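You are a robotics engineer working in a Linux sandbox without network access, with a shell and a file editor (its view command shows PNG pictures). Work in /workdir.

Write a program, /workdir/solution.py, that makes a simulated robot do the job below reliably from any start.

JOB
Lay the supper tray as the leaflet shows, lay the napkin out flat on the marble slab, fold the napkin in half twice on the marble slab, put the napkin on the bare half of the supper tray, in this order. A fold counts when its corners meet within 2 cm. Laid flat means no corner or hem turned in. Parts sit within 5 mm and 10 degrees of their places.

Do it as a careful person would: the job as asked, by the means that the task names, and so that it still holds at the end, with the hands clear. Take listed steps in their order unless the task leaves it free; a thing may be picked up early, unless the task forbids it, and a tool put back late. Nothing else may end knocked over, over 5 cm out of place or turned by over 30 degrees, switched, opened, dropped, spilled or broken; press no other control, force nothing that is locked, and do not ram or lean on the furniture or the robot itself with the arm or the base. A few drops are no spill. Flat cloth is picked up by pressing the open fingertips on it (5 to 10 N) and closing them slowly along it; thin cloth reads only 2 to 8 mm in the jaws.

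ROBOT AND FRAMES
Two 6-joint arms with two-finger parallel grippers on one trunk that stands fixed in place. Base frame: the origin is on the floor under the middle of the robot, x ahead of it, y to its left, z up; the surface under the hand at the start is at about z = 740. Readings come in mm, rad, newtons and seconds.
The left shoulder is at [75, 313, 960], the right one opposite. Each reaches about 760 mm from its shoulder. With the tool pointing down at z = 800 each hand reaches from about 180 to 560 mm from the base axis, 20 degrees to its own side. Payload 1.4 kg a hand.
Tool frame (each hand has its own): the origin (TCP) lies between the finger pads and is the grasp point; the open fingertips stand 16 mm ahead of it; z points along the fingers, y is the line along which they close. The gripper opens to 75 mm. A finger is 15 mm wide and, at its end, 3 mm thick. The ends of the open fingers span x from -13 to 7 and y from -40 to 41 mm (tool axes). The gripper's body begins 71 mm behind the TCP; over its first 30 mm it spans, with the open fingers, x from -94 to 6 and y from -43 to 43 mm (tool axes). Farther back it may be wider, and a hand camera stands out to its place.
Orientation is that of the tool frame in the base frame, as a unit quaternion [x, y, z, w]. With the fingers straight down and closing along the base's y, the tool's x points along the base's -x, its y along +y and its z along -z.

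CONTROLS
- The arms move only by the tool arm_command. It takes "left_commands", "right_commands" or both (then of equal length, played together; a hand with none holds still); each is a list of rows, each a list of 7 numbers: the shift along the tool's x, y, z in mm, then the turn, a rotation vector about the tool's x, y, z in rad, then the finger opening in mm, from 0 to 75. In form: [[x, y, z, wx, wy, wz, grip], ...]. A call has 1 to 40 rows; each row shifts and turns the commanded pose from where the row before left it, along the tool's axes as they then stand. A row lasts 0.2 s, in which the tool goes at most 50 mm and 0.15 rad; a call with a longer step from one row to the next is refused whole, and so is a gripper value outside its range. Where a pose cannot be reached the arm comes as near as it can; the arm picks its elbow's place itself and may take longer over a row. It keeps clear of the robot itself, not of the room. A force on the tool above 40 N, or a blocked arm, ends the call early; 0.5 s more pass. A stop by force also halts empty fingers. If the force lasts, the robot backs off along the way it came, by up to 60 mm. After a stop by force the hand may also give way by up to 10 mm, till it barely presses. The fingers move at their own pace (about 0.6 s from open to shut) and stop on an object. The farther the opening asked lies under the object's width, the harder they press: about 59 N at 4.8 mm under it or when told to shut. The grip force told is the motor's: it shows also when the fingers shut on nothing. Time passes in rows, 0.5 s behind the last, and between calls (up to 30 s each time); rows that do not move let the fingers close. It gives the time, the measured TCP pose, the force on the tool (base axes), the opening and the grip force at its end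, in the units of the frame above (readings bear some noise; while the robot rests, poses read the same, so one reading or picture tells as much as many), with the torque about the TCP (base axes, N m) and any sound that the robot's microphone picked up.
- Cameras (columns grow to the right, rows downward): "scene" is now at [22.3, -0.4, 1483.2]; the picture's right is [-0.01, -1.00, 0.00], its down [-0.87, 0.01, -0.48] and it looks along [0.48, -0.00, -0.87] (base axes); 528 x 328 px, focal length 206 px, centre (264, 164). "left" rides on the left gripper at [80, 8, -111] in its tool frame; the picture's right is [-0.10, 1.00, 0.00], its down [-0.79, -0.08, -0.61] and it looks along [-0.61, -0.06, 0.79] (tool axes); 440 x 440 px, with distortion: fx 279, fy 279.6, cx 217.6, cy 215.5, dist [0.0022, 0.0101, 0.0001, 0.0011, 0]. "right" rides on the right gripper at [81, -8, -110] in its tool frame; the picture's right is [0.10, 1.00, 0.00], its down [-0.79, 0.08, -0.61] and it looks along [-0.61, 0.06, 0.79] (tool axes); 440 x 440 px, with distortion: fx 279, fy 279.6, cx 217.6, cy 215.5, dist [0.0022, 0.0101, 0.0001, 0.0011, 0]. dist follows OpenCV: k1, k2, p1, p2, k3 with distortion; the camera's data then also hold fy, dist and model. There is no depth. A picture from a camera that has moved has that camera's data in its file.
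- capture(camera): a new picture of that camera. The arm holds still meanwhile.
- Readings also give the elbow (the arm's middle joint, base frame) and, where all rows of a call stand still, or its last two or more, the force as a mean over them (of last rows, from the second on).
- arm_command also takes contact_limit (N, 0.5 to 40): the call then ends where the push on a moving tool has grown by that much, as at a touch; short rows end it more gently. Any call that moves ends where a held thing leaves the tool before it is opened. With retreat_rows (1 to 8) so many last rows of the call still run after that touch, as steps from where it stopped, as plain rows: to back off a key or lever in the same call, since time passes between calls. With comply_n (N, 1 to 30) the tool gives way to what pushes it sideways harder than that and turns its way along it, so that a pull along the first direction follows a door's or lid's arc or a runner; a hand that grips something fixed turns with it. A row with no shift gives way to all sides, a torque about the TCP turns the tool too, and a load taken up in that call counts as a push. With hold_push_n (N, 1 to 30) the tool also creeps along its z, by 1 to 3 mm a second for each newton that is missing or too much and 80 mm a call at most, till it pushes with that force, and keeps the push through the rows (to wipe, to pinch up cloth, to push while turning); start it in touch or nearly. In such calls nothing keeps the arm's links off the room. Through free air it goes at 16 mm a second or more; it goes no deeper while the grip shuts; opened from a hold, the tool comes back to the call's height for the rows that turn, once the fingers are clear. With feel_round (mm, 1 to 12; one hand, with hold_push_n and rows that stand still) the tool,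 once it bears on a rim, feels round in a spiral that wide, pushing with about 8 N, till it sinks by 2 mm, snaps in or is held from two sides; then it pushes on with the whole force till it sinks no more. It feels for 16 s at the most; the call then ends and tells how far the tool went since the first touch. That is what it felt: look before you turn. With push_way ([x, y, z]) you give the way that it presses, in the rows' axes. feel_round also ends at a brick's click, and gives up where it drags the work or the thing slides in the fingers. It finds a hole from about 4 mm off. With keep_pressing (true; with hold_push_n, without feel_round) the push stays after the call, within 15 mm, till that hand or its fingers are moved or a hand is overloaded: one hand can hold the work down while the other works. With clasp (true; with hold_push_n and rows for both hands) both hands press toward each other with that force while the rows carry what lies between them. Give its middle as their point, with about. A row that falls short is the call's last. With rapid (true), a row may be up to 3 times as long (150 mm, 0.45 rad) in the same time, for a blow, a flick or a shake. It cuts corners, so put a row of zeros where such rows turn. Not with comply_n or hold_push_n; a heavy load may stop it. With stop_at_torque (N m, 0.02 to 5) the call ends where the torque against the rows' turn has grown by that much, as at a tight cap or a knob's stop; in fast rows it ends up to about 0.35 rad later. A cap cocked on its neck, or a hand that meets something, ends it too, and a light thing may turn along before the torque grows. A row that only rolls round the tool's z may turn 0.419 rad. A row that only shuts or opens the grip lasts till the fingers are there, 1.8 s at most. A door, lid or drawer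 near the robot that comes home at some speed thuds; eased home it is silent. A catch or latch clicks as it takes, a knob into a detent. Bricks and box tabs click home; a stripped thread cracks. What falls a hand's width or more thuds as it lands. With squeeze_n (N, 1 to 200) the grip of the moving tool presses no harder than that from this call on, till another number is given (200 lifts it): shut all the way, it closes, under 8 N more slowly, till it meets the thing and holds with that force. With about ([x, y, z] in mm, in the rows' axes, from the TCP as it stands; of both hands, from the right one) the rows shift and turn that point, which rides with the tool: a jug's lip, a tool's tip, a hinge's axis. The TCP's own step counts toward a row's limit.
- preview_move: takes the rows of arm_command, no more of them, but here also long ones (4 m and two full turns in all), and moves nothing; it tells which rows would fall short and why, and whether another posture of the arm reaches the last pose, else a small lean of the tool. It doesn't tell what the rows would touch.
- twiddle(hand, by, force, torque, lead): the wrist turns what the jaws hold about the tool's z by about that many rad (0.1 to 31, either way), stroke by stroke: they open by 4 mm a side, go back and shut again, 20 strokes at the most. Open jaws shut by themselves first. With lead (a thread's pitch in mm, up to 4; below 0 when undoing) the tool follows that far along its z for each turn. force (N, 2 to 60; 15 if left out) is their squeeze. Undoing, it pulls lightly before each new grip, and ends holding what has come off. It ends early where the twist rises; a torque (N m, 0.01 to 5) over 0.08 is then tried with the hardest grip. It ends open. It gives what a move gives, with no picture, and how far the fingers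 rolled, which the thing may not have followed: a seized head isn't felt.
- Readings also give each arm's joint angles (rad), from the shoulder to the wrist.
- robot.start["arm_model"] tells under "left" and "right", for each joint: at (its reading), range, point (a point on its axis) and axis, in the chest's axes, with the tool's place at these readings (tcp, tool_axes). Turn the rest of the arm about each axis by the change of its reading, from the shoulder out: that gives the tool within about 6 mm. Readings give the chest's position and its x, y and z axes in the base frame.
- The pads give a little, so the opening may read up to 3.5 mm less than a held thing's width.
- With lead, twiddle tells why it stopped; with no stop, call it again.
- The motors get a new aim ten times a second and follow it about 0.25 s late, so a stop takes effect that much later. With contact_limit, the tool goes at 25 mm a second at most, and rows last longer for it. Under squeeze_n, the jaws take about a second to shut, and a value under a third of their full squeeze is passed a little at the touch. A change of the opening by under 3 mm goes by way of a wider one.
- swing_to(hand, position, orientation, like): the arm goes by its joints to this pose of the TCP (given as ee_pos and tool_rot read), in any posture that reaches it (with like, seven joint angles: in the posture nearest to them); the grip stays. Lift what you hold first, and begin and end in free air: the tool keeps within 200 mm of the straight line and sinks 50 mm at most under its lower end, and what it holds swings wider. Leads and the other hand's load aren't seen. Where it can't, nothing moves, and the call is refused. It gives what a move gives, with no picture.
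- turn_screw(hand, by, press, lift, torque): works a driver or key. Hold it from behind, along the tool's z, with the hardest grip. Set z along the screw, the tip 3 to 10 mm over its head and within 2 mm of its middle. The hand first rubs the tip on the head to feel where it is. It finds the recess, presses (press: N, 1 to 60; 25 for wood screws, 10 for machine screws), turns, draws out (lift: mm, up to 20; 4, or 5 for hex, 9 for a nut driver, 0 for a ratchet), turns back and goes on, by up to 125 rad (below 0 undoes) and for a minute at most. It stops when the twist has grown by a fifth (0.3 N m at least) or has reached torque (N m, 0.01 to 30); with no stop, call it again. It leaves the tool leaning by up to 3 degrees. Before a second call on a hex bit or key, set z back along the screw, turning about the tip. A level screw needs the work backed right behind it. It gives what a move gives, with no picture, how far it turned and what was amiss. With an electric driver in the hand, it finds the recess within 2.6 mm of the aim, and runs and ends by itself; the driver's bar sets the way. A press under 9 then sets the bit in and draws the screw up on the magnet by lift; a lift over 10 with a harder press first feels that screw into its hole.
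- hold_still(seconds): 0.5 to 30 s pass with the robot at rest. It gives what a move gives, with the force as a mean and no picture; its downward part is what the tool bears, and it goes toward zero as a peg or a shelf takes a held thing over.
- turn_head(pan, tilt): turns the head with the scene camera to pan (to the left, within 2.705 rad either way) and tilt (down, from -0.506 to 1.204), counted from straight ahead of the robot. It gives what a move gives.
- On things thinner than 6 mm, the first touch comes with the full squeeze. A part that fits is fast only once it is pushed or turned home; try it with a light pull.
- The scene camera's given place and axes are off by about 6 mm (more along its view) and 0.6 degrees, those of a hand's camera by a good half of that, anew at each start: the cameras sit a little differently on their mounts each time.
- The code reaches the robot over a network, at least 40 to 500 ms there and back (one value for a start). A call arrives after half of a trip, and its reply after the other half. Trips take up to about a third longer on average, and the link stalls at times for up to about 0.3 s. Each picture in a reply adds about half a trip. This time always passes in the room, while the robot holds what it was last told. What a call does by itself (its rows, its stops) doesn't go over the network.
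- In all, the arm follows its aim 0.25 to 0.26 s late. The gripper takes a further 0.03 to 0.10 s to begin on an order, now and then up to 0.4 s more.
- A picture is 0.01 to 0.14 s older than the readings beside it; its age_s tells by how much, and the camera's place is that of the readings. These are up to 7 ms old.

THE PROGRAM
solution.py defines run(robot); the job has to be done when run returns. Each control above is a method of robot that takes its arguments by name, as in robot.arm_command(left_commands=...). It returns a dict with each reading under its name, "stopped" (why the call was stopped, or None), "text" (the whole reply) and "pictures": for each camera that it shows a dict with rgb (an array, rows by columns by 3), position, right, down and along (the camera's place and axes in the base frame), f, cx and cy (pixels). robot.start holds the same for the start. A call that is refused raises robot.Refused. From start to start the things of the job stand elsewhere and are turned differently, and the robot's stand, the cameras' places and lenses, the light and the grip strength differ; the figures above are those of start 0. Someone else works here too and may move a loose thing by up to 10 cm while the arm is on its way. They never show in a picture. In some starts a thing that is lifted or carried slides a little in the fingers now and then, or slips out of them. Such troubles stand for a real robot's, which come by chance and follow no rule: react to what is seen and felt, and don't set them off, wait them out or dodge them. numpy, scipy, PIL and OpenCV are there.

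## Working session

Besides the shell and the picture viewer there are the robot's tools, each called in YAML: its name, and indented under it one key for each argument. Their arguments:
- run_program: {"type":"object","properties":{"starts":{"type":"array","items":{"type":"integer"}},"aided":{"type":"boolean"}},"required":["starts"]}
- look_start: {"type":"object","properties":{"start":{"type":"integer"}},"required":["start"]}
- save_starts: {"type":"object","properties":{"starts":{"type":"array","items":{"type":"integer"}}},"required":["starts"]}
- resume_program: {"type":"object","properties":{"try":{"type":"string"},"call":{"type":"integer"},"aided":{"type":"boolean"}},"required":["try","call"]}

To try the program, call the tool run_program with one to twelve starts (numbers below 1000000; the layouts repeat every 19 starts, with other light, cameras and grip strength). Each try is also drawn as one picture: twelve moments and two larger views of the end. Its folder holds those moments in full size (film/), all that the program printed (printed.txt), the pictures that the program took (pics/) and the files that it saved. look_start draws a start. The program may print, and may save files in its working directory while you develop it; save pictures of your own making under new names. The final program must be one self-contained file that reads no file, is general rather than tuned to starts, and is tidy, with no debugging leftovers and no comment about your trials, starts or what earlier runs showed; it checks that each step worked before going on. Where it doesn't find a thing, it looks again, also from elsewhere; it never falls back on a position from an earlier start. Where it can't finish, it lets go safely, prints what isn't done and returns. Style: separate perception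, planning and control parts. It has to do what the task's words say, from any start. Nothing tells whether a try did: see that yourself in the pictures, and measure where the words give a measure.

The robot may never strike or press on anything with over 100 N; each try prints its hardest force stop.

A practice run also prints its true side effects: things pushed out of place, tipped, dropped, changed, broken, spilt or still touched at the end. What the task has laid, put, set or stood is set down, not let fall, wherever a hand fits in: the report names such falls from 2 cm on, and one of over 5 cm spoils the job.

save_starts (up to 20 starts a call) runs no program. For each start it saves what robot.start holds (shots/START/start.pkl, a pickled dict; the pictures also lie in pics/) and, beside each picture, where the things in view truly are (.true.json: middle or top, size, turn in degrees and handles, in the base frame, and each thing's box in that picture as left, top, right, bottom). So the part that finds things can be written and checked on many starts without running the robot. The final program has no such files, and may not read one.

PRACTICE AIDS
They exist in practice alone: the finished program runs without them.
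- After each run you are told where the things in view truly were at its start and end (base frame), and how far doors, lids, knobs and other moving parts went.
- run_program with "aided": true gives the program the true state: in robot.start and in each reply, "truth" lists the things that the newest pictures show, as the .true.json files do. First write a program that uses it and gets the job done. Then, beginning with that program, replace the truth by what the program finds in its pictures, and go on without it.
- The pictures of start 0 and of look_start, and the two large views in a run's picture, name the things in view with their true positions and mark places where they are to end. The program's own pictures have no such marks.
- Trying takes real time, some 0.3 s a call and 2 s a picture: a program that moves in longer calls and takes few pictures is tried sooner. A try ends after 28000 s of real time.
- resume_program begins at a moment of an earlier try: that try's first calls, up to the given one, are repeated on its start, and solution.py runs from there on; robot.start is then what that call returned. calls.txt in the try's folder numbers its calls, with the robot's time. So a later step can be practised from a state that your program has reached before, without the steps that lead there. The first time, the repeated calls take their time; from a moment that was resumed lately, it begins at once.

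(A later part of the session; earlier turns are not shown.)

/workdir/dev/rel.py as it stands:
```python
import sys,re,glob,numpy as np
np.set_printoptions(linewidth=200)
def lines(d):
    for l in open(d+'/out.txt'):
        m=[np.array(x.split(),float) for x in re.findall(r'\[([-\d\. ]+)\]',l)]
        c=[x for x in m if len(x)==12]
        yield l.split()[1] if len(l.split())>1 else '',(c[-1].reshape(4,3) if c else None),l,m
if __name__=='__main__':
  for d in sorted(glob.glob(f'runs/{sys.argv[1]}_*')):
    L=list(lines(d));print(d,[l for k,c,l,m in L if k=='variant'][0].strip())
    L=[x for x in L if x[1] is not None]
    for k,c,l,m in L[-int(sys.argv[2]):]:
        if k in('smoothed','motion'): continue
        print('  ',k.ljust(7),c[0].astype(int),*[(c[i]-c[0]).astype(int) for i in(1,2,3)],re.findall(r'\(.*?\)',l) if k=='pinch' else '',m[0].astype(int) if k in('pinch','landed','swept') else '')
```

```bash
cd /workdir; cat dev/x_base.py; cat dev/st.py; cat dev/t_i.py; python3 dev/st.py 054; python3 dev/t_i.py 054
```

```text
def P(*a):
    print(DEV.calls(),*a,file=open('out.txt','a'))
def begin(robot,resume=None):
    truth()
    if robot.start['time_s']<1:
        H=Hands(robot);H.table,H.views=survey(H);return H
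    import pickle
    now=robot.start;Lg=pickle.load(open(f'/workdir/runs/{resume}/log.pkl','rb'));robot.start=Lg[0][2];H=Hands(robot)
    for p in robot.start['pictures'].values(): p['rgb']=cv2.imdecode(p['rgb'],1)
    for a in H.both:
        a.read(now);a.aim=a.q;a.grip=a.opening if a.opening>4 else 0.
        a.model.errors=[kw for n,kw,r in Lg if n=='note:models'][-1][a.side]['errors']
    for l in Lg[:40]: TR.update({t['name']:t for t in l[2].get('truth') or [] if t['name'] not in TR})
    return H
TR={}
def truth():
    TR.update({t['name']:t for t in DEV.truth or []});return TR
def ticket():
    import os
    for n in range(99):
        try: os.mkdir(f'/workdir/tmp/lock{n}');return n
        except FileExistsError: pass
def nap(): return truth().get('napkin',dict(own_corners=[[0,0,740]]*4,lies_open=0,top_z=0))
def cors(): return np.array(nap()['own_corners'])
def plog(*t): P(*t,cors().ravel().astype(int)-[0,0,740]*4,nap()['lies_open'],nap()['top_z'])
def after(cls,name,f):
    old=getattr(cls,name)
    def new(s,*a,**k):
        r=old(s,*a,**k);f(s,r,*a);return r
    new.__name__=name;setattr(cls,name,new)
def quiet(H):
    try:
        for a,b in((H.left,20),(H.right,0)): H.travel(a,H.polar(a,b,430,1250,0,120))
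    except Exception as e: P('quiet',e)
def yaw_of(x): return int(np.degrees(wrap(heading(x.axes()[:,1])-np.pi/2)))
def tp(arms): return np.array([a.tips()+a.miss()-[0,0,740] for a in arms]).ravel().round().astype(int)
def before(cls,name,f):
    old=getattr(cls,name)
    def new(s,*a,**k):
        f(s,*a);return old(s,*a,**k)
    new.__name__=name;setattr(cls,name,new)
after(Hands,'pinch',lambda s,r,arms,*a:plog('pinch',[(float(x.opening),yaw_of(x),int(np.degrees(np.arcsin(-x.pose()[1][2,0])))) for x in arms],tp(arms)))
def looked(s,r,*a):
    DEV.note('napkin',count=len(s.views),slab=a[0] if a and a[0] is not None else s.middle);plog('LOOK',round(r.area/288**2,2),r.sides().astype(int),r.weave.count,np.round(r.dents()).ravel().astype(int) if r.weave.is_whole() else '');r.true=cors()
after(NapkinWork,'look',looked)
before(Hands,'let_go',lambda s,arms,*a:plog('landed',tp(arms),[yaw_of(a) for a in arms],np.round([a.miss() for a in arms]).ravel()))
before(Hands,'glide',lambda s,arms,o,*a:plog('swept',tp(arms)) if np.ravel(o[0])[2]==25 else 0)
after(Hands,'smooth',lambda s,r,*a:plog('smoothed'))
def watched(N,motions,goals,arms):
    o=[]
    for g,(R,t) in zip(goals,motions):
        k=norm(N.true-g).argmin();o+=list((R@N.true[k]+t-cors()[k])[:2])
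    plog('watch',np.round(o).astype(int),tp(arms))
NM=dict(cup='pudding cup',bottle='cream bottle',shaker='cinnamon shaker',spoon='pudding spoon')
def tc(item):
    t=truth()[NM[item.name]];return np.array(t['centre'])+(0 if item.stands else 28.5*way(np.radians(t['yaw'])))
def ie(item,pose): return f"err {pose[0]-tc(item)} tilt {np.degrees(np.arccos(pose[1][2,2])):.0f}/{truth()[NM[item.name]]['tilt']}"
def ts(item):
    t=truth()['supper tray'];return (tc(item)-t['centre'])@about(UP,np.radians(t['yaw']+90))+[0,0,12]-item.seat
def se(item,target): return f"seen {item.pose[0]-target[0]} true {ts(item)}"

def side(H,c):
    try:
        q=plan_close_view(H.left.model,H.left.aim,c,[],[],H.room(H.left,75));H.travel(H.left,q[0],75);H.left.look()
    except Exception as e: P('side',e)
def setup(robot,resume=None):
    H=begin(robot,resume)
    if not hasattr(H,'table'):
        T=truth();t=np.array(T['supper tray']['centre']);tb=H.table=Table.__new__(Table);B=Box
        tb.tray=B(t,[170,115,11]);tb.slab=B(t+[15,330,-12],[200,200,0]);tb.board=B(at_height(T['serving board']['centre'],745),[135,80,5],about(UP,np.radians(T['serving board']['yaw']+90)));tb.leaflet=B(t+[350,330,120],[148,210,1],about([0,1,0],-1.1));tb.wall=B(t+[0,1125,0],[2000,200,2000]);tb.unknown=B(t-[0,830,0],[600,500,160])
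    items=make_items();tray=Tray(H.table.tray,items)
    H.solids=[i.solid(tray.seat(i)) for i in items]+tray.solids()+H.table.solids()
    return H,NapkinWork(H,H.table,tray)
after(NapkinWork,'lay_flat',lambda *a:P('STAGE flat'))
def finish(H,W):
    for it in W.items*bool(TR): P('END',it.name,ts(it),truth()[NM[it.name]]['tilt'],truth()[NM[it.name]]['yaw'])
    if TR: quiet(H)
import sys,re,glob,numpy as np;sys.path.insert(0,'/workdir/dev')
from rel import lines
f=lambda v:'('+','.join(str(int(x)) for x in v)+')'
R=[]
for d in glob.glob(f'runs/{sys.argv[1]}_*'):
    L=list(lines(d));v=([int(l.split()[-1]) for k,c,l,m in L if k=='variant']+[0])[0];o=f'v{v} {d[14:]}:';flat=False
    for k,c,l,m in L:
        if c is not None: C=c
        if k=='LOOK' and not flat: o+=' '+l.split()[-2]
        if k=='TROUBLE': o+=' !'+l.split('TROUBLE')[1].strip()[:28]
        if k=='pinch' and flat: o+=' p'+'/'.join(re.findall(r'\((.*?),',l))
        if k=='STAGE':
            s=l.split()[2]
            if s=='flat':
                flat=True;m_=C.mean(0);a=np.arctan2(*(C-m_)[:,1::-1].T)%(2*np.pi);I=np.argsort(a);o+=' z'+f(C[I,2])+'\n    '
                continue
            c=C[I]
            if s=='fold1': o+=f' F1 {f(c[1]-c[0])}{f(c[2]-c[3])}'
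            else: o+=f' {s} '+''.join(f(c[i,:2]-c[0,:2]) for i in(1,2,3))+f'={np.linalg.norm(c[:,None]-c,axis=2).max():.0f}'
    R.append((v,o))
for v,o in sorted(R): print(o)
import sys,glob,re,numpy as np
sys.path.insert(0,'/workdir/dev')
from rel import lines
f=lambda v:''.join(f'{x:4.0f}' for x in v)
print('         op yaw tlt| C-tip flat | D-tip flat | C pinch    | D pinch    | C w1       | D w1       | tf |C-B end |D-C end')
for n in sys.argv[1:]:
  for d in sorted(glob.glob(f'/workdir/runs/{n}_*')):
    I=None;e={}
    for k,c,l,m in lines(d):
        if c is not None: C=c
        if k=='STAGE' and 'flat' in l and I is None: I=np.argsort(np.arctan2(*(C-C.mean(0))[:,1::-1].T)%(2*np.pi))
        if k=='STAGE' and 'fold1' in l: e['flat']=C[I]
        if not e: continue
        c=C[I]
        if k=='LOOK' and 'landed' not in e: e['flat']=c
        if k=='pinch': e['p']=[float(v) for v in re.findall(r'\((.*?)\)',l)[0].split(',')];e.pop('w1',0);e.pop('landed',0)
        if k=='watch': k='w2' if 'w1' in e else 'w1'
        if k in('pinch','w1','w2','landed'): e[k]=c,([x for x in m if len(x)==3]+[np.zeros(3)])[0],int(l.split()[0])
        if k=='STAGE' and 'fold2' in l: e['end']=c;break
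    if 'end' not in e: continue
    t=e['pinch'][1]*[1,1,0];g=lambda k:f(e[k][0][2]-e[k][1])+'|'+f(e[k][0][3]-e[k][1])
    print(d[14:17],d[23:],f(np.array(e['p'])*[10,1,1])[1:]+'|'+f(e['flat'][2]-t)+'|'+f(e['flat'][3]-t)+'|'+g('pinch')+'|'+g('w1')+'|'+f([e['landed'][1][1]-e['landed'][0][1][1]])+'|'+f((c[2]-c[1])[:2])+'|'+f((c[3]-c[2])[:2]),e['w1'][2])
v0 654: 0.32 0.39 0.86 0.94 0.95 z(13,11,9,10)
     p1.6/1.6 F1 (-7,13,1)(5,1,0) p8.7 !the cloth is wedged between  p6.5 !the cloth is wedged between  p6.9/1.9 F1 (-11,-1,-7)(-26,-13,-2) p2.9 fold2 (-13,-1)(-23,-3)(5,-13)=38 ironed (-13,-3)(-23,21)(15,-2)=45 ironed (-13,-3)(-23,21)(17,0)=46 ironed (-13,-3)(-22,19)(18,0)=46
v1 615: 0.32 0.44 0.86 0.94 0.96 z(10,13,1,15)
     p1.6/1.6 F1 (15,-8,-2)(17,6,1) p4.0 fold2 (15,-7)(18,-12)(8,-16)=26 ironed (15,-8)(18,-7)(12,-14)=21 p2.2 tray (12,-5)(13,-9)(12,-18)=22
v2 672: 0.32 0.4 0.91 0.95 0.97 z(12,12,6,17)
     p1.7/2.0 F1 (5,1,0)(14,3,7) p8.2 !the cloth is wedged between  p3.6 fold2 (4,1)(8,22)(2,-4)=27 ironed (5,1)(11,24)(10,8)=26 p1.7 tray (2,0)(3,18)(7,3)=22
v3 610: 0.32 !a hand was stopped ['stopped 0.36 0.39 0.86 0.96 z(6,16,1,24)
     p1.7/1.8 F1 (-7,5,-1)(-4,-2,2) p2.3 fold2 (-5,3)(-12,5)(-10,-4)=26 ironed (-5,2)(-6,15)(5,2)=17 p2.6 tray (-8,1)(-15,15)(-1,0)=22
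v4 629: 0.32 0.46 0.89 0.95 0.96 z(7,15,1,21)
     p1.7/1.9 F1 (-2,9,0)(13,12,7) p2.9 fold2 (-2,9)(9,3)(-10,2)=20 ironed (-2,9)(10,3)(-4,5)=14 p2.2 tray (-4,7)(7,1)(-4,-7)=15
v5 673: 0.32 0.42 0.94 0.97 z(6,16,1,15)
     p1.8/1.8 F1 (-7,5,0)(-1,-2,2) p3.0 fold2 (-7,4)(0,14)(4,9)=14 ironed (-7,2)(1,10)(5,9)=19 p2.4
v6 611: 0.32 0.43 0.85 0.95 z(5,16,1,16)
     p1.7/1.7 F1 (2,2,1)(8,-7,5) p2.9 fold2 (2,1)(4,15)(-3,-9)=25 ironed (3,1)(5,18)(3,-2)=20 even (1,-1)(5,6)(0,4)=14 p2.3 tray (0,-1)(1,14)(2,2)=15
v7 616: 0.32 0.41 0.95 0.94 0.95 z(7,9,7,14)
     p1.6/1.6 F1 (-6,10,2)(4,2,0) p4.3 fold2 (-6,8)(-11,9)(-7,-46)=56 ironed (-5,9)(1,18)(3,17)=18 p2.3 tray (-4,8)(4,12)(7,11)=13 !the napkin can't be reached  tray (-4,8)(4,12)(7,11)=13 !the napkin can't be reached  tray (-4,8)(4,12)(7,11)=13 !the napkin can't be reached  tray (-4,8)(4,12)(7,11)=13
v8 634: 0.32 !a hand was stopped ['stopped 0.33 !a hand was stopped ['stopped 0.35 0.41 0.67 0.95 z(13,1,1,13)
     p1.9/1.5 F1 (-6,-12,8)(6,-7,7) p7.5 !the cloth is wedged between  p2.0 fold2 (-5,-14)(11,-5)(15,-25)=32 ironed (1,-11)(14,-5)(16,-26)=33 even (1,-10)(17,-4)(22,-18)=30 p2.0 tray (1,-10)(16,-4)(22,-22)=32
v9 635: 0.32 !a hand was stopped ['stopped 0.33 0.43 0.9 !a hand was stopped ['stopped 0.91 0.97 z(11,18,4,11)
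     !the fingers closed on nothin p1.7/1.9 F1 (9,1,-1)(5,-3,2) p2.4 fold2 (10,-1)(-2,30)(-7,-4)=34 ironed (10,-1)(0,29)(-3,0)=32 ironed (9,0)(-1,30)(-4,1)=32 ironed (10,-1)(-1,29)(-2,0)=33
v10 653: 0.32 0.43 0.89 0.88 0.94 z(3,16,17,19)
     p1.8/1.8 F1 (4,1,0)(3,1,6) p2.4 fold2 (4,2)(14,-8)(6,-12)=20 ironed (4,2)(16,-4)(16,-13)=22 p2.4 tray (3,2)(16,-7)(18,-12)=22
         op yaw tlt| C-tip flat | D-tip flat | C pinch    | D pinch    | C w1       | D w1       | tf |C-B end |D-C end
054 610  23   0   0|  54 -40  10|  58 -38   8|  47 -10  28|  47 -12  15|  46  -7  27|  46 -10  14| -29|  -7   2|   2  -9 165
054 611  29   5   0|  60 -31  16|  52 -24  11|  45 -13  12|  44  -6  15|  50  -8  12|  47  -2  14| -40|   2  14|  -7 -24 150
054 615  40   3   0|  68 -25   5|  51 -31   4|  65 -16  12|  46 -15  10|  65  -8   9|  47 -10   9| -33|   3  -5| -10  -4 169
054 616  43   0   0|  66 -37   8|  62 -39   8|  48 -28  17|  34 -35   1|  46 -29  18|  27 -38   1| -37|  -5   1|   4 -55 178
054 629  29   0   0|  66 -26  15|  53 -38   8|  67 -16  16|  44 -22   9|  69  -4  16|  48 -15   8| -36|  11  -6| -19  -1 160
054 634  20   6   0|  45 -27  16|  39 -20   9|  45  -5   6|  35  -7   6|  44  -3   6|  31  -5   8| -26|  16   9|   4 -20 207
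054 635  24   0   0|  58 -37   6|  53 -34   4|  43  -5  30|  41 -13   1|  46  -3  26|  42  -1   1| -26| -12  31|  -5 -34 207
054 653  24  -6   0|  51 -33  13|  47 -34   7|  47 -21  19|  35 -21   6|  53 -16  17|  35 -20   6| -32|  10 -10|  -8  -4 186
054 654  29  -1   0|  38 -38   8|  64 -25  10|  41  -7   3|  59  -4   4|  41  -7   2|  60  -5   3| -34| -10  -2|  28 -10 233
054 672  36  -5   0|  51 -42  12|  37 -45   5|  52 -11  13|  33  -4  19|  52  -8  11|  33  -1  19| -44|   4  21|  -6 -26 198
054 673  30  -2   0|  58 -40  10|  59 -38   8|  52 -29   5|  52 -29   3|  52 -25   4|  53 -25   3| -42|   7  10|   4  -5 147
```

```bash
cd /workdir; cat dev/devlog.py; cat dev/rel.py; cat dev/sv.py; ls runs/054_start610/pics | head -30; cat dev/p6_control.py
```

```text
# ---- development wrapper
import pickle as _pk, time as _tm, traceback as _tb
class _Logged:
    def __init__(s, robot):
        s._r = robot; s.log = []; s.Refused = robot.Refused
        s.start = robot.start; s._add('start', {}, robot.start); s.truth = robot.start.get('truth')
    def _add(s, name, kw, r):
        d = dict(r); d.pop('text', None) if not r.get('stopped') and 'out of reach' not in r.get('text','') else None
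        d['pictures'] = {c: dict(p, rgb=cv2.imencode('.png', np.ascontiguousarray(p['rgb']))[1]) for c, p in r.get('pictures', {}).items()}
        s.log.append((name, kw, d))
        if r.get('truth'): s.truth = r['truth']
    def note(s, name, **kw):
        s.log.append(('note:' + name, kw, {}))
    def calls(s):
        return sum(1 for l in s.log if not l[0].startswith('note') and l[0] != 'start')
    def __getattr__(s, name):
        def call(**kw):
            r = getattr(s._r, name)(**kw); s._add(name, kw, r); return r
        return call
_run = run
def run(robot):
    np.set_printoptions(precision=1, suppress=True, linewidth=170)
    w = _Logged(robot); t = _tm.time(); globals()['DEV'] = w
    try: _run(w)
    except Exception as e: print('CRASH', repr(e)[:100]); print(_tb.format_exc(), file=open('out.txt', 'a'))
    finally:
        _pk.dump(w.log, open('log.pkl', 'wb')); print('real time', round(_tm.time() - t), 'cpu', round(_tm.process_time()), 'MB', __import__('resource').getrusage(0).ru_maxrss // 1000)
import sys,re,glob,numpy as np
np.set_printoptions(linewidth=200)
def lines(d):
    for l in open(d+'/out.txt'):
        m=[np.array(x.split(),float) for x in re.findall(r'\[([-\d\. ]+)\]',l)]
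        c=[x for x in m if len(x)==12]
        yield l.split()[1] if len(l.split())>1 else '',(c[-1].reshape(4,3) if c else None),l,m
if __name__=='__main__':
  for d in sorted(glob.glob(f'runs/{sys.argv[1]}_*')):
    L=list(lines(d));print(d,[l for k,c,l,m in L if k=='variant'][0].strip())
    L=[x for x in L if x[1] is not None]
    for k,c,l,m in L[-int(sys.argv[2]):]:
        if k in('smoothed','motion'): continue
        print('  ',k.ljust(7),c[0].astype(int),*[(c[i]-c[0]).astype(int) for i in(1,2,3)],re.findall(r'\(.*?\)',l) if k=='pinch' else '',m[0].astype(int) if k in('pinch','landed','swept') else '')
# sv.py NNN stage[:k] half_x half_y zoom cols [starts] : overviews at a stage with true corners
from cache import *
n,st=sys.argv[1:3];hx,hy=map(int,sys.argv[3:5]);z=float(sys.argv[5]);ims=[]
for r in runs(n):
    if sys.argv[7:] and r[9:] not in sys.argv[7:]: continue
    if not os.path.exists(f'/workdir/runs/{r}/log.pkl'): continue
    A=overviews(r);fl=[o for o in A if o['stage']=='flat']
    if not fl: continue
    C=fl[0]['C'];I=np.argsort(S.heading(C-C.mean(0))%(2*np.pi));N=napkin(fl[0]);W=np.array([N.weave.place(c) for c in N.weave.corners])
    off=((W[2]-C[I[0]])+(W[0]-C[I[2]]))/2;off[2]=0
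    for s in st.split(','):
        O=[o for o in A if o['stage']==s.split(':')[0]]
        if not O: continue
        o=O[int((s+':0').split(':')[1])];im=cv2.imdecode(o['rgb'],1);im=cv2.resize(top(im[260-hx:260+hx,260-hy:260+hy]),None,fx=z,fy=z,interpolation=cv2.INTER_CUBIC)
        for nm,c,col in zip('ABCD',o['C'][I],[(0,0,255),(0,160,0),(0,0,0),(255,0,255)]):
            c=c+off;e=o['eye'][0];c=e+(c-e)*(o['m'][2]+3-e[2])/(c[2]-e[2]);p=tuple(np.int32((np.array([hx,hy])-(c-o['m'])[:2])[::-1]*z).tolist());cv2.circle(im,p,2,col,-1);cv2.putText(im,nm,(p[0]+2,p[1]-2),0,.35,col)
        cv2.putText(im,r[9:],(3,im.shape[0]-4),0,.5,(0,0,255));ims.append(im)
save(ims,int(sys.argv[6]))
000_left.json
000_left.png
000_right.json
000_right.png
000_scene.json
000_scene.png
006_right.json
006_right.png
009_right.json
009_right.png
011_right.json
011_right.png
014_right.json
014_right.png
016_right.json
016_right.png
019_right.json
019_right.png
021_right.json
021_right.png
024_left.json
024_left.png
026_left.json
026_left.png
029_left.json
029_left.png
031_left.json
031_left.png
034_left.json
034_left.png


# ======================================================================================
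# Control: one arm
# ======================================================================================

class Arm:
    """Moves one arm along paths of motor angles, making up for the joints' friction."""

    STIFFNESS = np.array([80.0, 80, 80, 12, 10, 10])    # N m per rad

    def __init__(self, robot, side):
        self.robot, self.side, self.model = robot, side, ArmModel(robot.start, side)
        self.wear = np.ones(6)      # this arm's friction as a share of the usual one
        self.q, self.lag, self.sense = self.model.kin.at, np.zeros(6), np.zeros(6)
        self.commanded, self.grip, self.load, self.weight = None, 75.0, None, 0.0
        self.read(robot.start)
        self.aim = self.q

    def read(self, reply, path=()):
        for q in [*path, np.array(reply[f"{self.side}_joint angles"])[JOINTS]]:
            self.lag, self.q = np.clip(self.lag + q - self.q, -ArmModel.BACKLASH, ArmModel.BACKLASH), q
        self.opening = reply[f"{self.side}_opening"]
        self.force = np.array(reply.get(f"{self.side}_mean force", reply[f"{self.side}_wrist_force"]))
        self.stopped = reply.get("stopped")

    def pose(self):
        return self.model.pose(self.q - self.lag)

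    def tips(self):
        """Where the fingertips are meant to be."""
        place, axes = self.model.pose(self.aim)
        return place + axes @ TIPS

    def holds(self):
        return self.grip == 0 and self.opening > 0.95

    def miss(self):
        return self.pose()[0] - self.model.pose(self.aim)[0]

    def axes(self):
        return self.model.pose(self.aim)[1]

    def line(self, offset, step):
        place, axes = self.model.pose(self.aim)
        return straight_path(self.model, self.aim, [(place + offset, axes)], step)

    def trailing(self, q):
        """How far each joint trails its command by friction, and how far it sags; both grow with the reach."""
        place, axes, points, joint_axes = self.model.kin.chain(q)
        links = np.diff([*points[1:4], place + axes @ [-35, 0, -110]], axis=0)
        levers = np.r_[1, links @ way(self.model.kin.bearing(points[3])) / 300]
        friction = [0.45, levers @ [0.78, 1.06, 0.46, 0.77], levers @ [0.44, 0, 0.76, 0.4], 1.24, 1.17, 0.98]
        sag = np.radians([0, levers @ [0.3, 0.2, -0.16, -0.42], 0.2, 0, 0, 0])
        sag += np.cross(joint_axes, (place - points) / 1000) @ (-self.weight * UP) / self.STIFFNESS
        return self.wear * np.radians(np.maximum(friction, 0.4)), sag

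    def pressing(self, path, force):
        """Commands under which the fingertips slide along a path and press down with that force."""
        commands, moved = [], np.zeros(6)
        for before, q in zip([path[0], *path], path):
            place, axes, points, joint_axes = self.model.chain(q)
            bend = np.cross(joint_axes, (place + axes @ TIPS - points) / 1000) @ (-force * UP) / self.STIFFNESS
            friction, moved = self.trailing(q)[0], np.clip(moved + (q - before) / 0.006, -2, 2)
            sense = np.clip(np.clip(2 * bend / friction, -1, 1) * [0, 1, 1, 1, 1, 0] + moved, -1, 1)
            commands.append(q + bend + 0.75 * sense * friction)
        return commands

    def look(self):
        picture = self.robot.capture(camera=self.side)["pictures"][self.side]
        return View(picture, self.model, self.q - self.lag, self.opening)

    def sync(self):
        """Sets the commanded pose, which is unknown at the start and after a stop, to the measured one."""
        kin = self.model.kin
        self.aim = np.clip(self.q, kin.low, kin.high)
        place, axes = self.commanded = kin.pose(self.aim)
        try:
            self.read(self.robot.swing_to(hand=self.side, position=place.tolist(),
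                                          orientation=Rotation.from_matrix(axes).as_quat().tolist(),
                                          like=np.insert(self.aim, 2, 0.0).tolist()))
            return True
        except self.robot.Refused:
            return False

    def rows(self, commands, grips):
        rows = []
        for q, grip in zip(commands, grips):
            (start, start_axes), (end, end_axes) = self.commanded, self.model.kin.pose(q)
            spin = turn_vector(start_axes.T @ end_axes)
            count = int(max(np.linalg.norm(end - start) / 49, np.linalg.norm(spin) / 0.147)) + 1
            for step in range(count):
                shift = (start_axes @ turn(spin * step / count)).T @ (end - start) / count
                rows.append([*shift.tolist(), *(spin / count).tolist(), float(grip)])
            self.commanded = end, end_axes
        return rows

    def leading(self, path):
        """Commands for a path: each joint's command leads by its friction, and rests at the end."""
        commands, self.sense = [], np.zeros(6)
        for before, q in zip([self.q - self.lag, *path], path):
            self.sense = np.clip(self.sense + (q - before) / 0.003, -1, 1)
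            friction, sag = self.trailing(q)
            commands.append(q - sag + self.sense * (0.92 * friction + ArmModel.BACKLASH))
        return commands + [commands[-1], path[-1] - sag]

    def learn(self):
        """After a move through free air: what the joints fell short by tells of their friction."""
        short = self.sense * (self.aim - self.q + self.lag) / self.trailing(self.q)[0] - 0.08 * np.abs(self.sense)
        self.wear = np.clip(self.wear + 0.06 * np.clip(short, -0.3, 0.3), 0.6, 1.5)

    def send(self, commands, grips=None, **options):
        return drive({self: commands}, grips, lead=False, **options)

    def set_grip(self, openings):
        """Moves the fingers through these openings while the arm stands still."""
        self.grip = float(openings[-1])
        self.read(self.robot.arm_command(**{f"{self.side}_commands": [[0.0] * 6 + [float(o)] for o in openings]}))
        if self.stopped:
            self.commanded, self.aim = None, self.q

    def follow(self, path, grips=None, **options):
        return drive({self: path}, grips, **options)

    def settle(self, tolerance=1.2, tries=4):
        """Nudges the joints until the hand is at its aim."""
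        self.nudge(lambda q: self.aim if norm(self.miss()) > tolerance else None, tries)

    def steer(self, point, goal):
        """Nudges the wrist alone until a point, given in the tool's axes, is right above the goal."""
        def wanted(q):
            place, axes, points, joint_axes = self.model.chain(q)
            place = place + axes @ point
            turns = np.linalg.solve(np.cross(joint_axes, place - points)[3:5, :2].T, (goal - place)[:2])
            return q + np.r_[0, 0, 0, np.clip(turns, -0.04, 0.04), 0] if norm((goal - place)[:2]) > 0.7 else None

        self.nudge(wanted, 5)
        self.aim = self.q - self.lag

    def nudge(self, wanted, tries):
        """Gives the joints short pushes toward wanted(q), harder ones where they stick, until that is None."""
        lead, (friction, sag), aim = np.full(6, 0.85), self.trailing(self.aim), self.aim
        for _ in range(tries):
            before, goal = self.q, wanted(self.q - self.lag)
            if goal is None:
                break
            miss = goal - self.q + self.lag
            side = np.sign(miss) * (np.abs(miss) > [0.0012, 0.0012, 0.0015, 0.0015, 0.002, 0.008])
            self.send([goal - sag + side * (lead * friction + ArmModel.BACKLASH)] * 2 + [goal - sag])
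            self.aim, left = aim, (goal - self.q + self.lag) * side
            lead = np.clip(lead + np.where(np.abs(self.q - before) < 0.0012, 0.17 * np.abs(side), left / friction), 0.3, 2)


def drive(paths, grips=None, lead=True, **options):
    """Plays equally long paths on one arm or both; tells whether they ran to their end."""
    rows, known = {}, {}
    for arm, path in paths.items():
        known[arm] = arm.commanded is not None or arm.sync()
        commands = np.clip(arm.leading(path) if lead else path, arm.model.kin.low, arm.model.kin.high)
        openings = np.atleast_1d(arm.grip if grips is None else grips)
        rows[arm] = arm.rows(commands, np.pad(openings, (0, len(commands) - len(openings)), "edge"))
        arm.grip, arm.aim = float(openings[-1]), path[-1]
    length = max(map(len, rows.values()))
    for arm in rows:
        rows[arm] += [[0.0] * 6 + [arm.grip]] * (length - len(rows[arm]))
    done = True
    for first in range(0, length, 40):
        reply = arm.robot.arm_command(**{f"{a.side}_commands": rows[a][first:first + 40] for a in rows}, **options)
        for arm, path in paths.items():
            arm.read(reply, path[:-1] if lead else ())
            if reply["stopped"] or "hand out of reach" in reply["text"]:
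                arm.aim, known[arm], done = arm.q, False, False
        if not done:
            break
    for arm in paths:
        if not known[arm]:
            arm.commanded = None
    return done
```

```bash
cd /workdir; python3 -c "
import cv2,glob,numpy as np
ims=[]
for d in sorted(glob.glob('runs/054_*'))[:6]:
    f=glob.glob(d+'/pics/*scene*.png')+glob.glob(d+'/pics/*scene*.jpg')
    if not f: print(d,'none');continue
    im=cv2.imread(f[0]);ims.append(cv2.resize(im[90:230,110:290],None,fx=3,fy=3,interpolation=cv2.INTER_CUBIC))
cv2.imwrite('tmp/a.png',np.vstack([np.hstack(ims[:3]),np.hstack(ims[3:])]))
"
```

```text
(no output)
```

View /workdir/tmp/a.png

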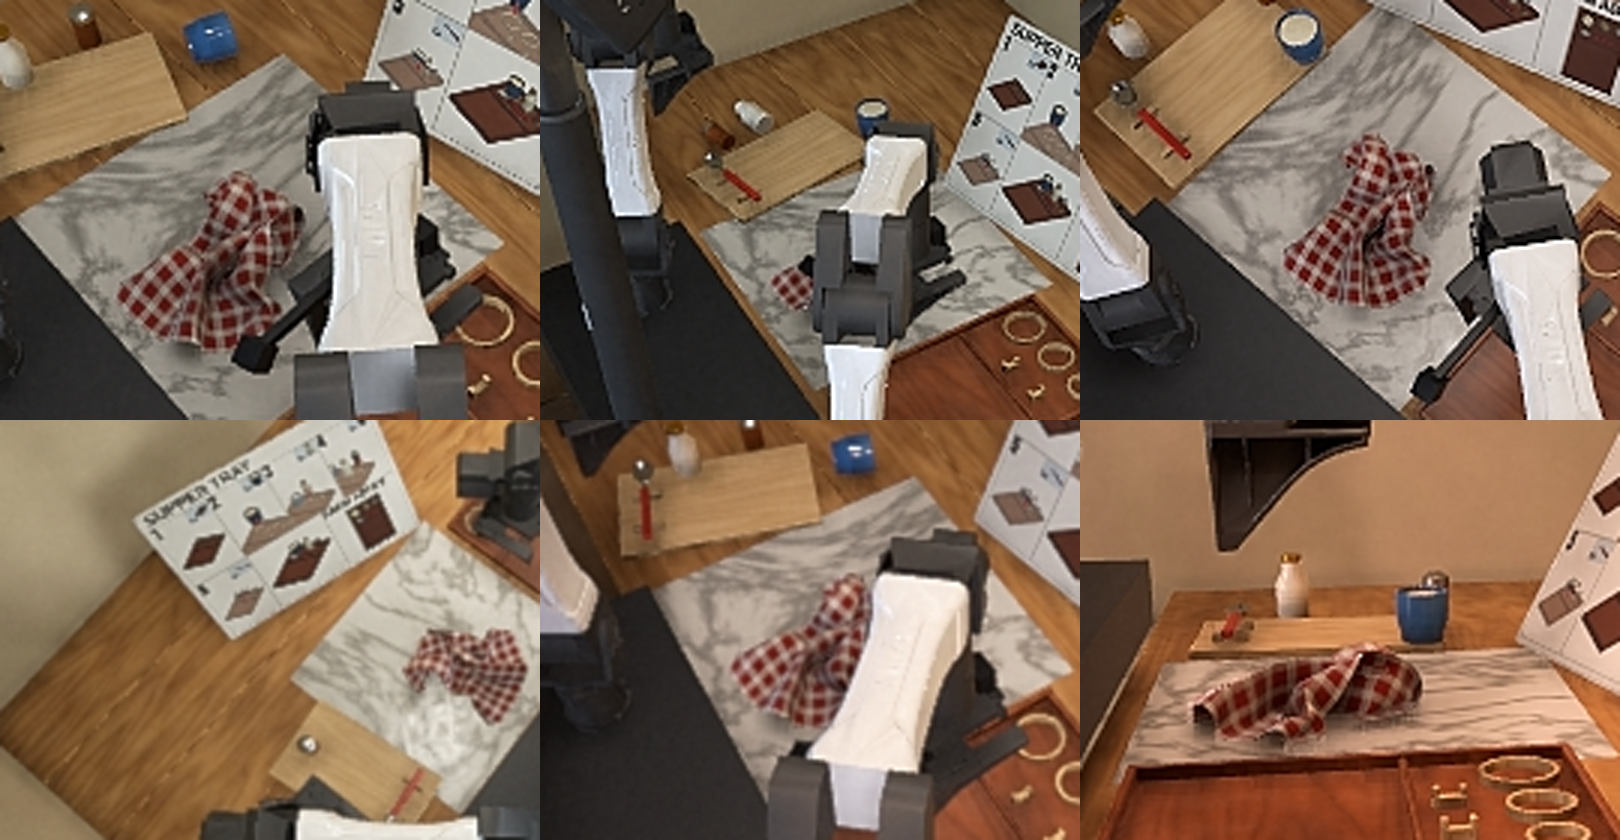

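```bash
cd /workdir; cat dev/p4_planning.py | sed -n 60,127p; cat dev/cache.py; cat dev/ed.py
```

```text
def joint_path(model, stops, step):
    path = []
    for start, end in zip(stops, stops[1:]):
        places, axes = model.pose(np.linspace(start, end, 6))
        spins = turn_vector(np.swapaxes(axes[:-1], 1, 2) @ axes[1:])
        length = 5 * max(norm(np.diff(places, axis=0)).max(), 330 * norm(spins).max())
        path += list(np.linspace(start, end, int(length / step) + 2)[1:])


def free_path(model, start, end, room, step, margin=12.0):
    """A path that keeps the margin, by way of higher poses if need be. room(q) gives the clearance."""
    ends, axes = model.pose(np.array([start, end]))
    limits = room(np.array([start, end])) - 1.5

    def free(q):
        needed = (limits + 0.1 * norm(model.pose(q)[0][:, None] - ends)).min(1)
        return room(q) >= np.minimum(margin, needed)

    if limits[1] < -8:
        raise Trouble("the goal of a move is taken up")
    if free(joint_path(model, [start, end], 15)).all():
        return list(joint_path(model, [start, end], step))
    which, up, back = combinations([0, 1], [0, 40, 90, 150], [0, 50, 110])
    raised = ends[which] + np.outer(up, UP) - back[:, None] * way(model.kin.bearing(ends[which])), axes[which]
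    bearing, radius, roll = combinations(np.radians(np.arange(-100, 101, 20)), [260, 360], [-1.3, 0, 1.3])
    high = at_height(model.kin.base + radius[:, None] * way(bearing), 970), tool_axes(bearing + roll)
    q, good = model.solve(*[np.concatenate(part) for part in zip(raised, high)])
    stops = np.vstack([start, end, q[good][free(q[good])]])
    lengths = np.abs((stops[:, None] - stops) * [1.3, 1.3, 1, 1, 1, 1]).max(-1) + 0.05
    checked = set()
    for _ in range(400):
        before = dijkstra(lengths, indices=1, return_predecessors=True)[1]
        if before[0] < 0:
            break
        route = [0]
        while route[-1] != 1:
            route.append(before[route[-1]])
        for a, b in set(zip(route, route[1:])) - checked:
            if not free(joint_path(model, stops[[a, b]], 15)).all():
                lengths[a, b] = lengths[b, a] = 0
                break
            checked.add((a, b))
        else:
            return list(joint_path(model, stops[route], step))
    raise Trouble("no free path")


def plan_view(example, now, points, unseen, distance, room):
    """Motor angles, best first, from which the camera sees many of the unseen points steeply, and what each sees."""
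    model, middle = example.model, points[unseen].mean(0)
    yaw, tilt, aside, far, row = combinations(np.radians(np.arange(0, 360, 20.0)), np.radians(np.arange(-30, 46, 15.0)),
                                              [-0.4, 0, 0.4], distance * np.array([0.85, 1, 1.2]), [-0.45, -0.25])
    offset, mount = model.mount()
    axes = about(way(yaw), aside) @ tool_axes(yaw, tilt)
    rays = apply(axes @ mount, unit(np.c_[0 * row, row, 1 + 0 * row]))
    q, good = model.solve(middle - far[:, None] * rays - axes @ offset, axes)
    q, far = q[good], far[good]
    place, axes = model.camera(q)
    rays = points - place[:, None]
    steep = -rays[..., 2] / norm(rays)
    frame = np.pad(example.free(14)[14:-14, 14:-14], 14)
    sees = (sample(frame, example.pixels(rays @ axes)) > 0) & (steep > 0.55)
    merit = (sees * steep)[:, unseen].mean(1) + 0.2 * (sees * steep).mean(1)
    order = np.argsort(0.07 * np.abs(q - now).max(1) + 0.2 * np.abs(far / distance - 1) - merit)[:300]
    order = order[room(q[order]) > 14]
    return q[order], sees[order]
# cached overview mosaics: (run, call, stage, Napkin-like data, true corners, open)
import sys;sys.path.insert(0,'/workdir/dev')
from vw import *
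class FarTray:
    def distance(s,p): return np.full(p.shape[:-1],99.)
def overviews(run):
    f=f'/workdir/tmp/o_{run}.pkl'
    if not os.path.exists(f):
        out=[]
        for i,vs,m,C,o in looks(run):
            g=S.Grid(m-260,m+260);pts=g.points(m[2]+3);red,seen=S.mosaic(vs,pts,lambda v:v.redness);rgb=np.uint8(S.mosaic(vs,pts,lambda v:v.rgb)[0])
            out.append(dict(run=run,call=i,m=m,C=C,open=o,red=np.float16(red),seen=seen,rgb=cv2.imencode('.jpg',rgb)[1],tray=np.array(vs[-1].truth['supper tray']['centre']),eye=[v.place for v in vs]))
        pickle.dump(out,open(f,'wb'))
    O=pickle.load(open(f,'rb'));st={int(l.split()[0]):l.split()[2] for l in open(f'/workdir/runs/{run}/out.txt') if ' STAGE ' in l}
    for o in O: o['stage']=st.get(o['call'],'')
    return O
def napkin(o):
    L=np.log(S.blur(cv2.imdecode(o['rgb'],1),.7)+6);y=L@[0,2,-2];m=o['seen']&(np.abs(o['red'])<.1)&(L[...,1]>4.6)
    it=iter([np.float32(o['red']),y-np.percentile(y[m],15)-.02]);keep=S.mosaic;S.mosaic=lambda *a:(next(it),o['seen'])
    try: return S.Napkin([],o['m'],S.Tray(S.Box(o['tray'],[170,115,11]),S.make_items()))
    finally: S.mosaic=keep
def runs(*ns): return [d.split('/')[-1] for n in ns for d in sorted(glob.glob(f'/workdir/runs/{n}_*'))]
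if __name__=='__main__':
    for r in runs(*sys.argv[1:]): overviews(r)
def sub(f,a,b,n=1):
    f='/workdir/dev/'+f;s=open(f).read();assert a in s,(f,a);open(f,'w').write(s.replace(a,b,n))
def cut(f,a,b,new):
    f='/workdir/dev/'+f;s=open(f).read();i=s.index(a);j=s.index(b,i) if b else len(s);open(f,'w').write(s[:i]+new+s[j:])
```

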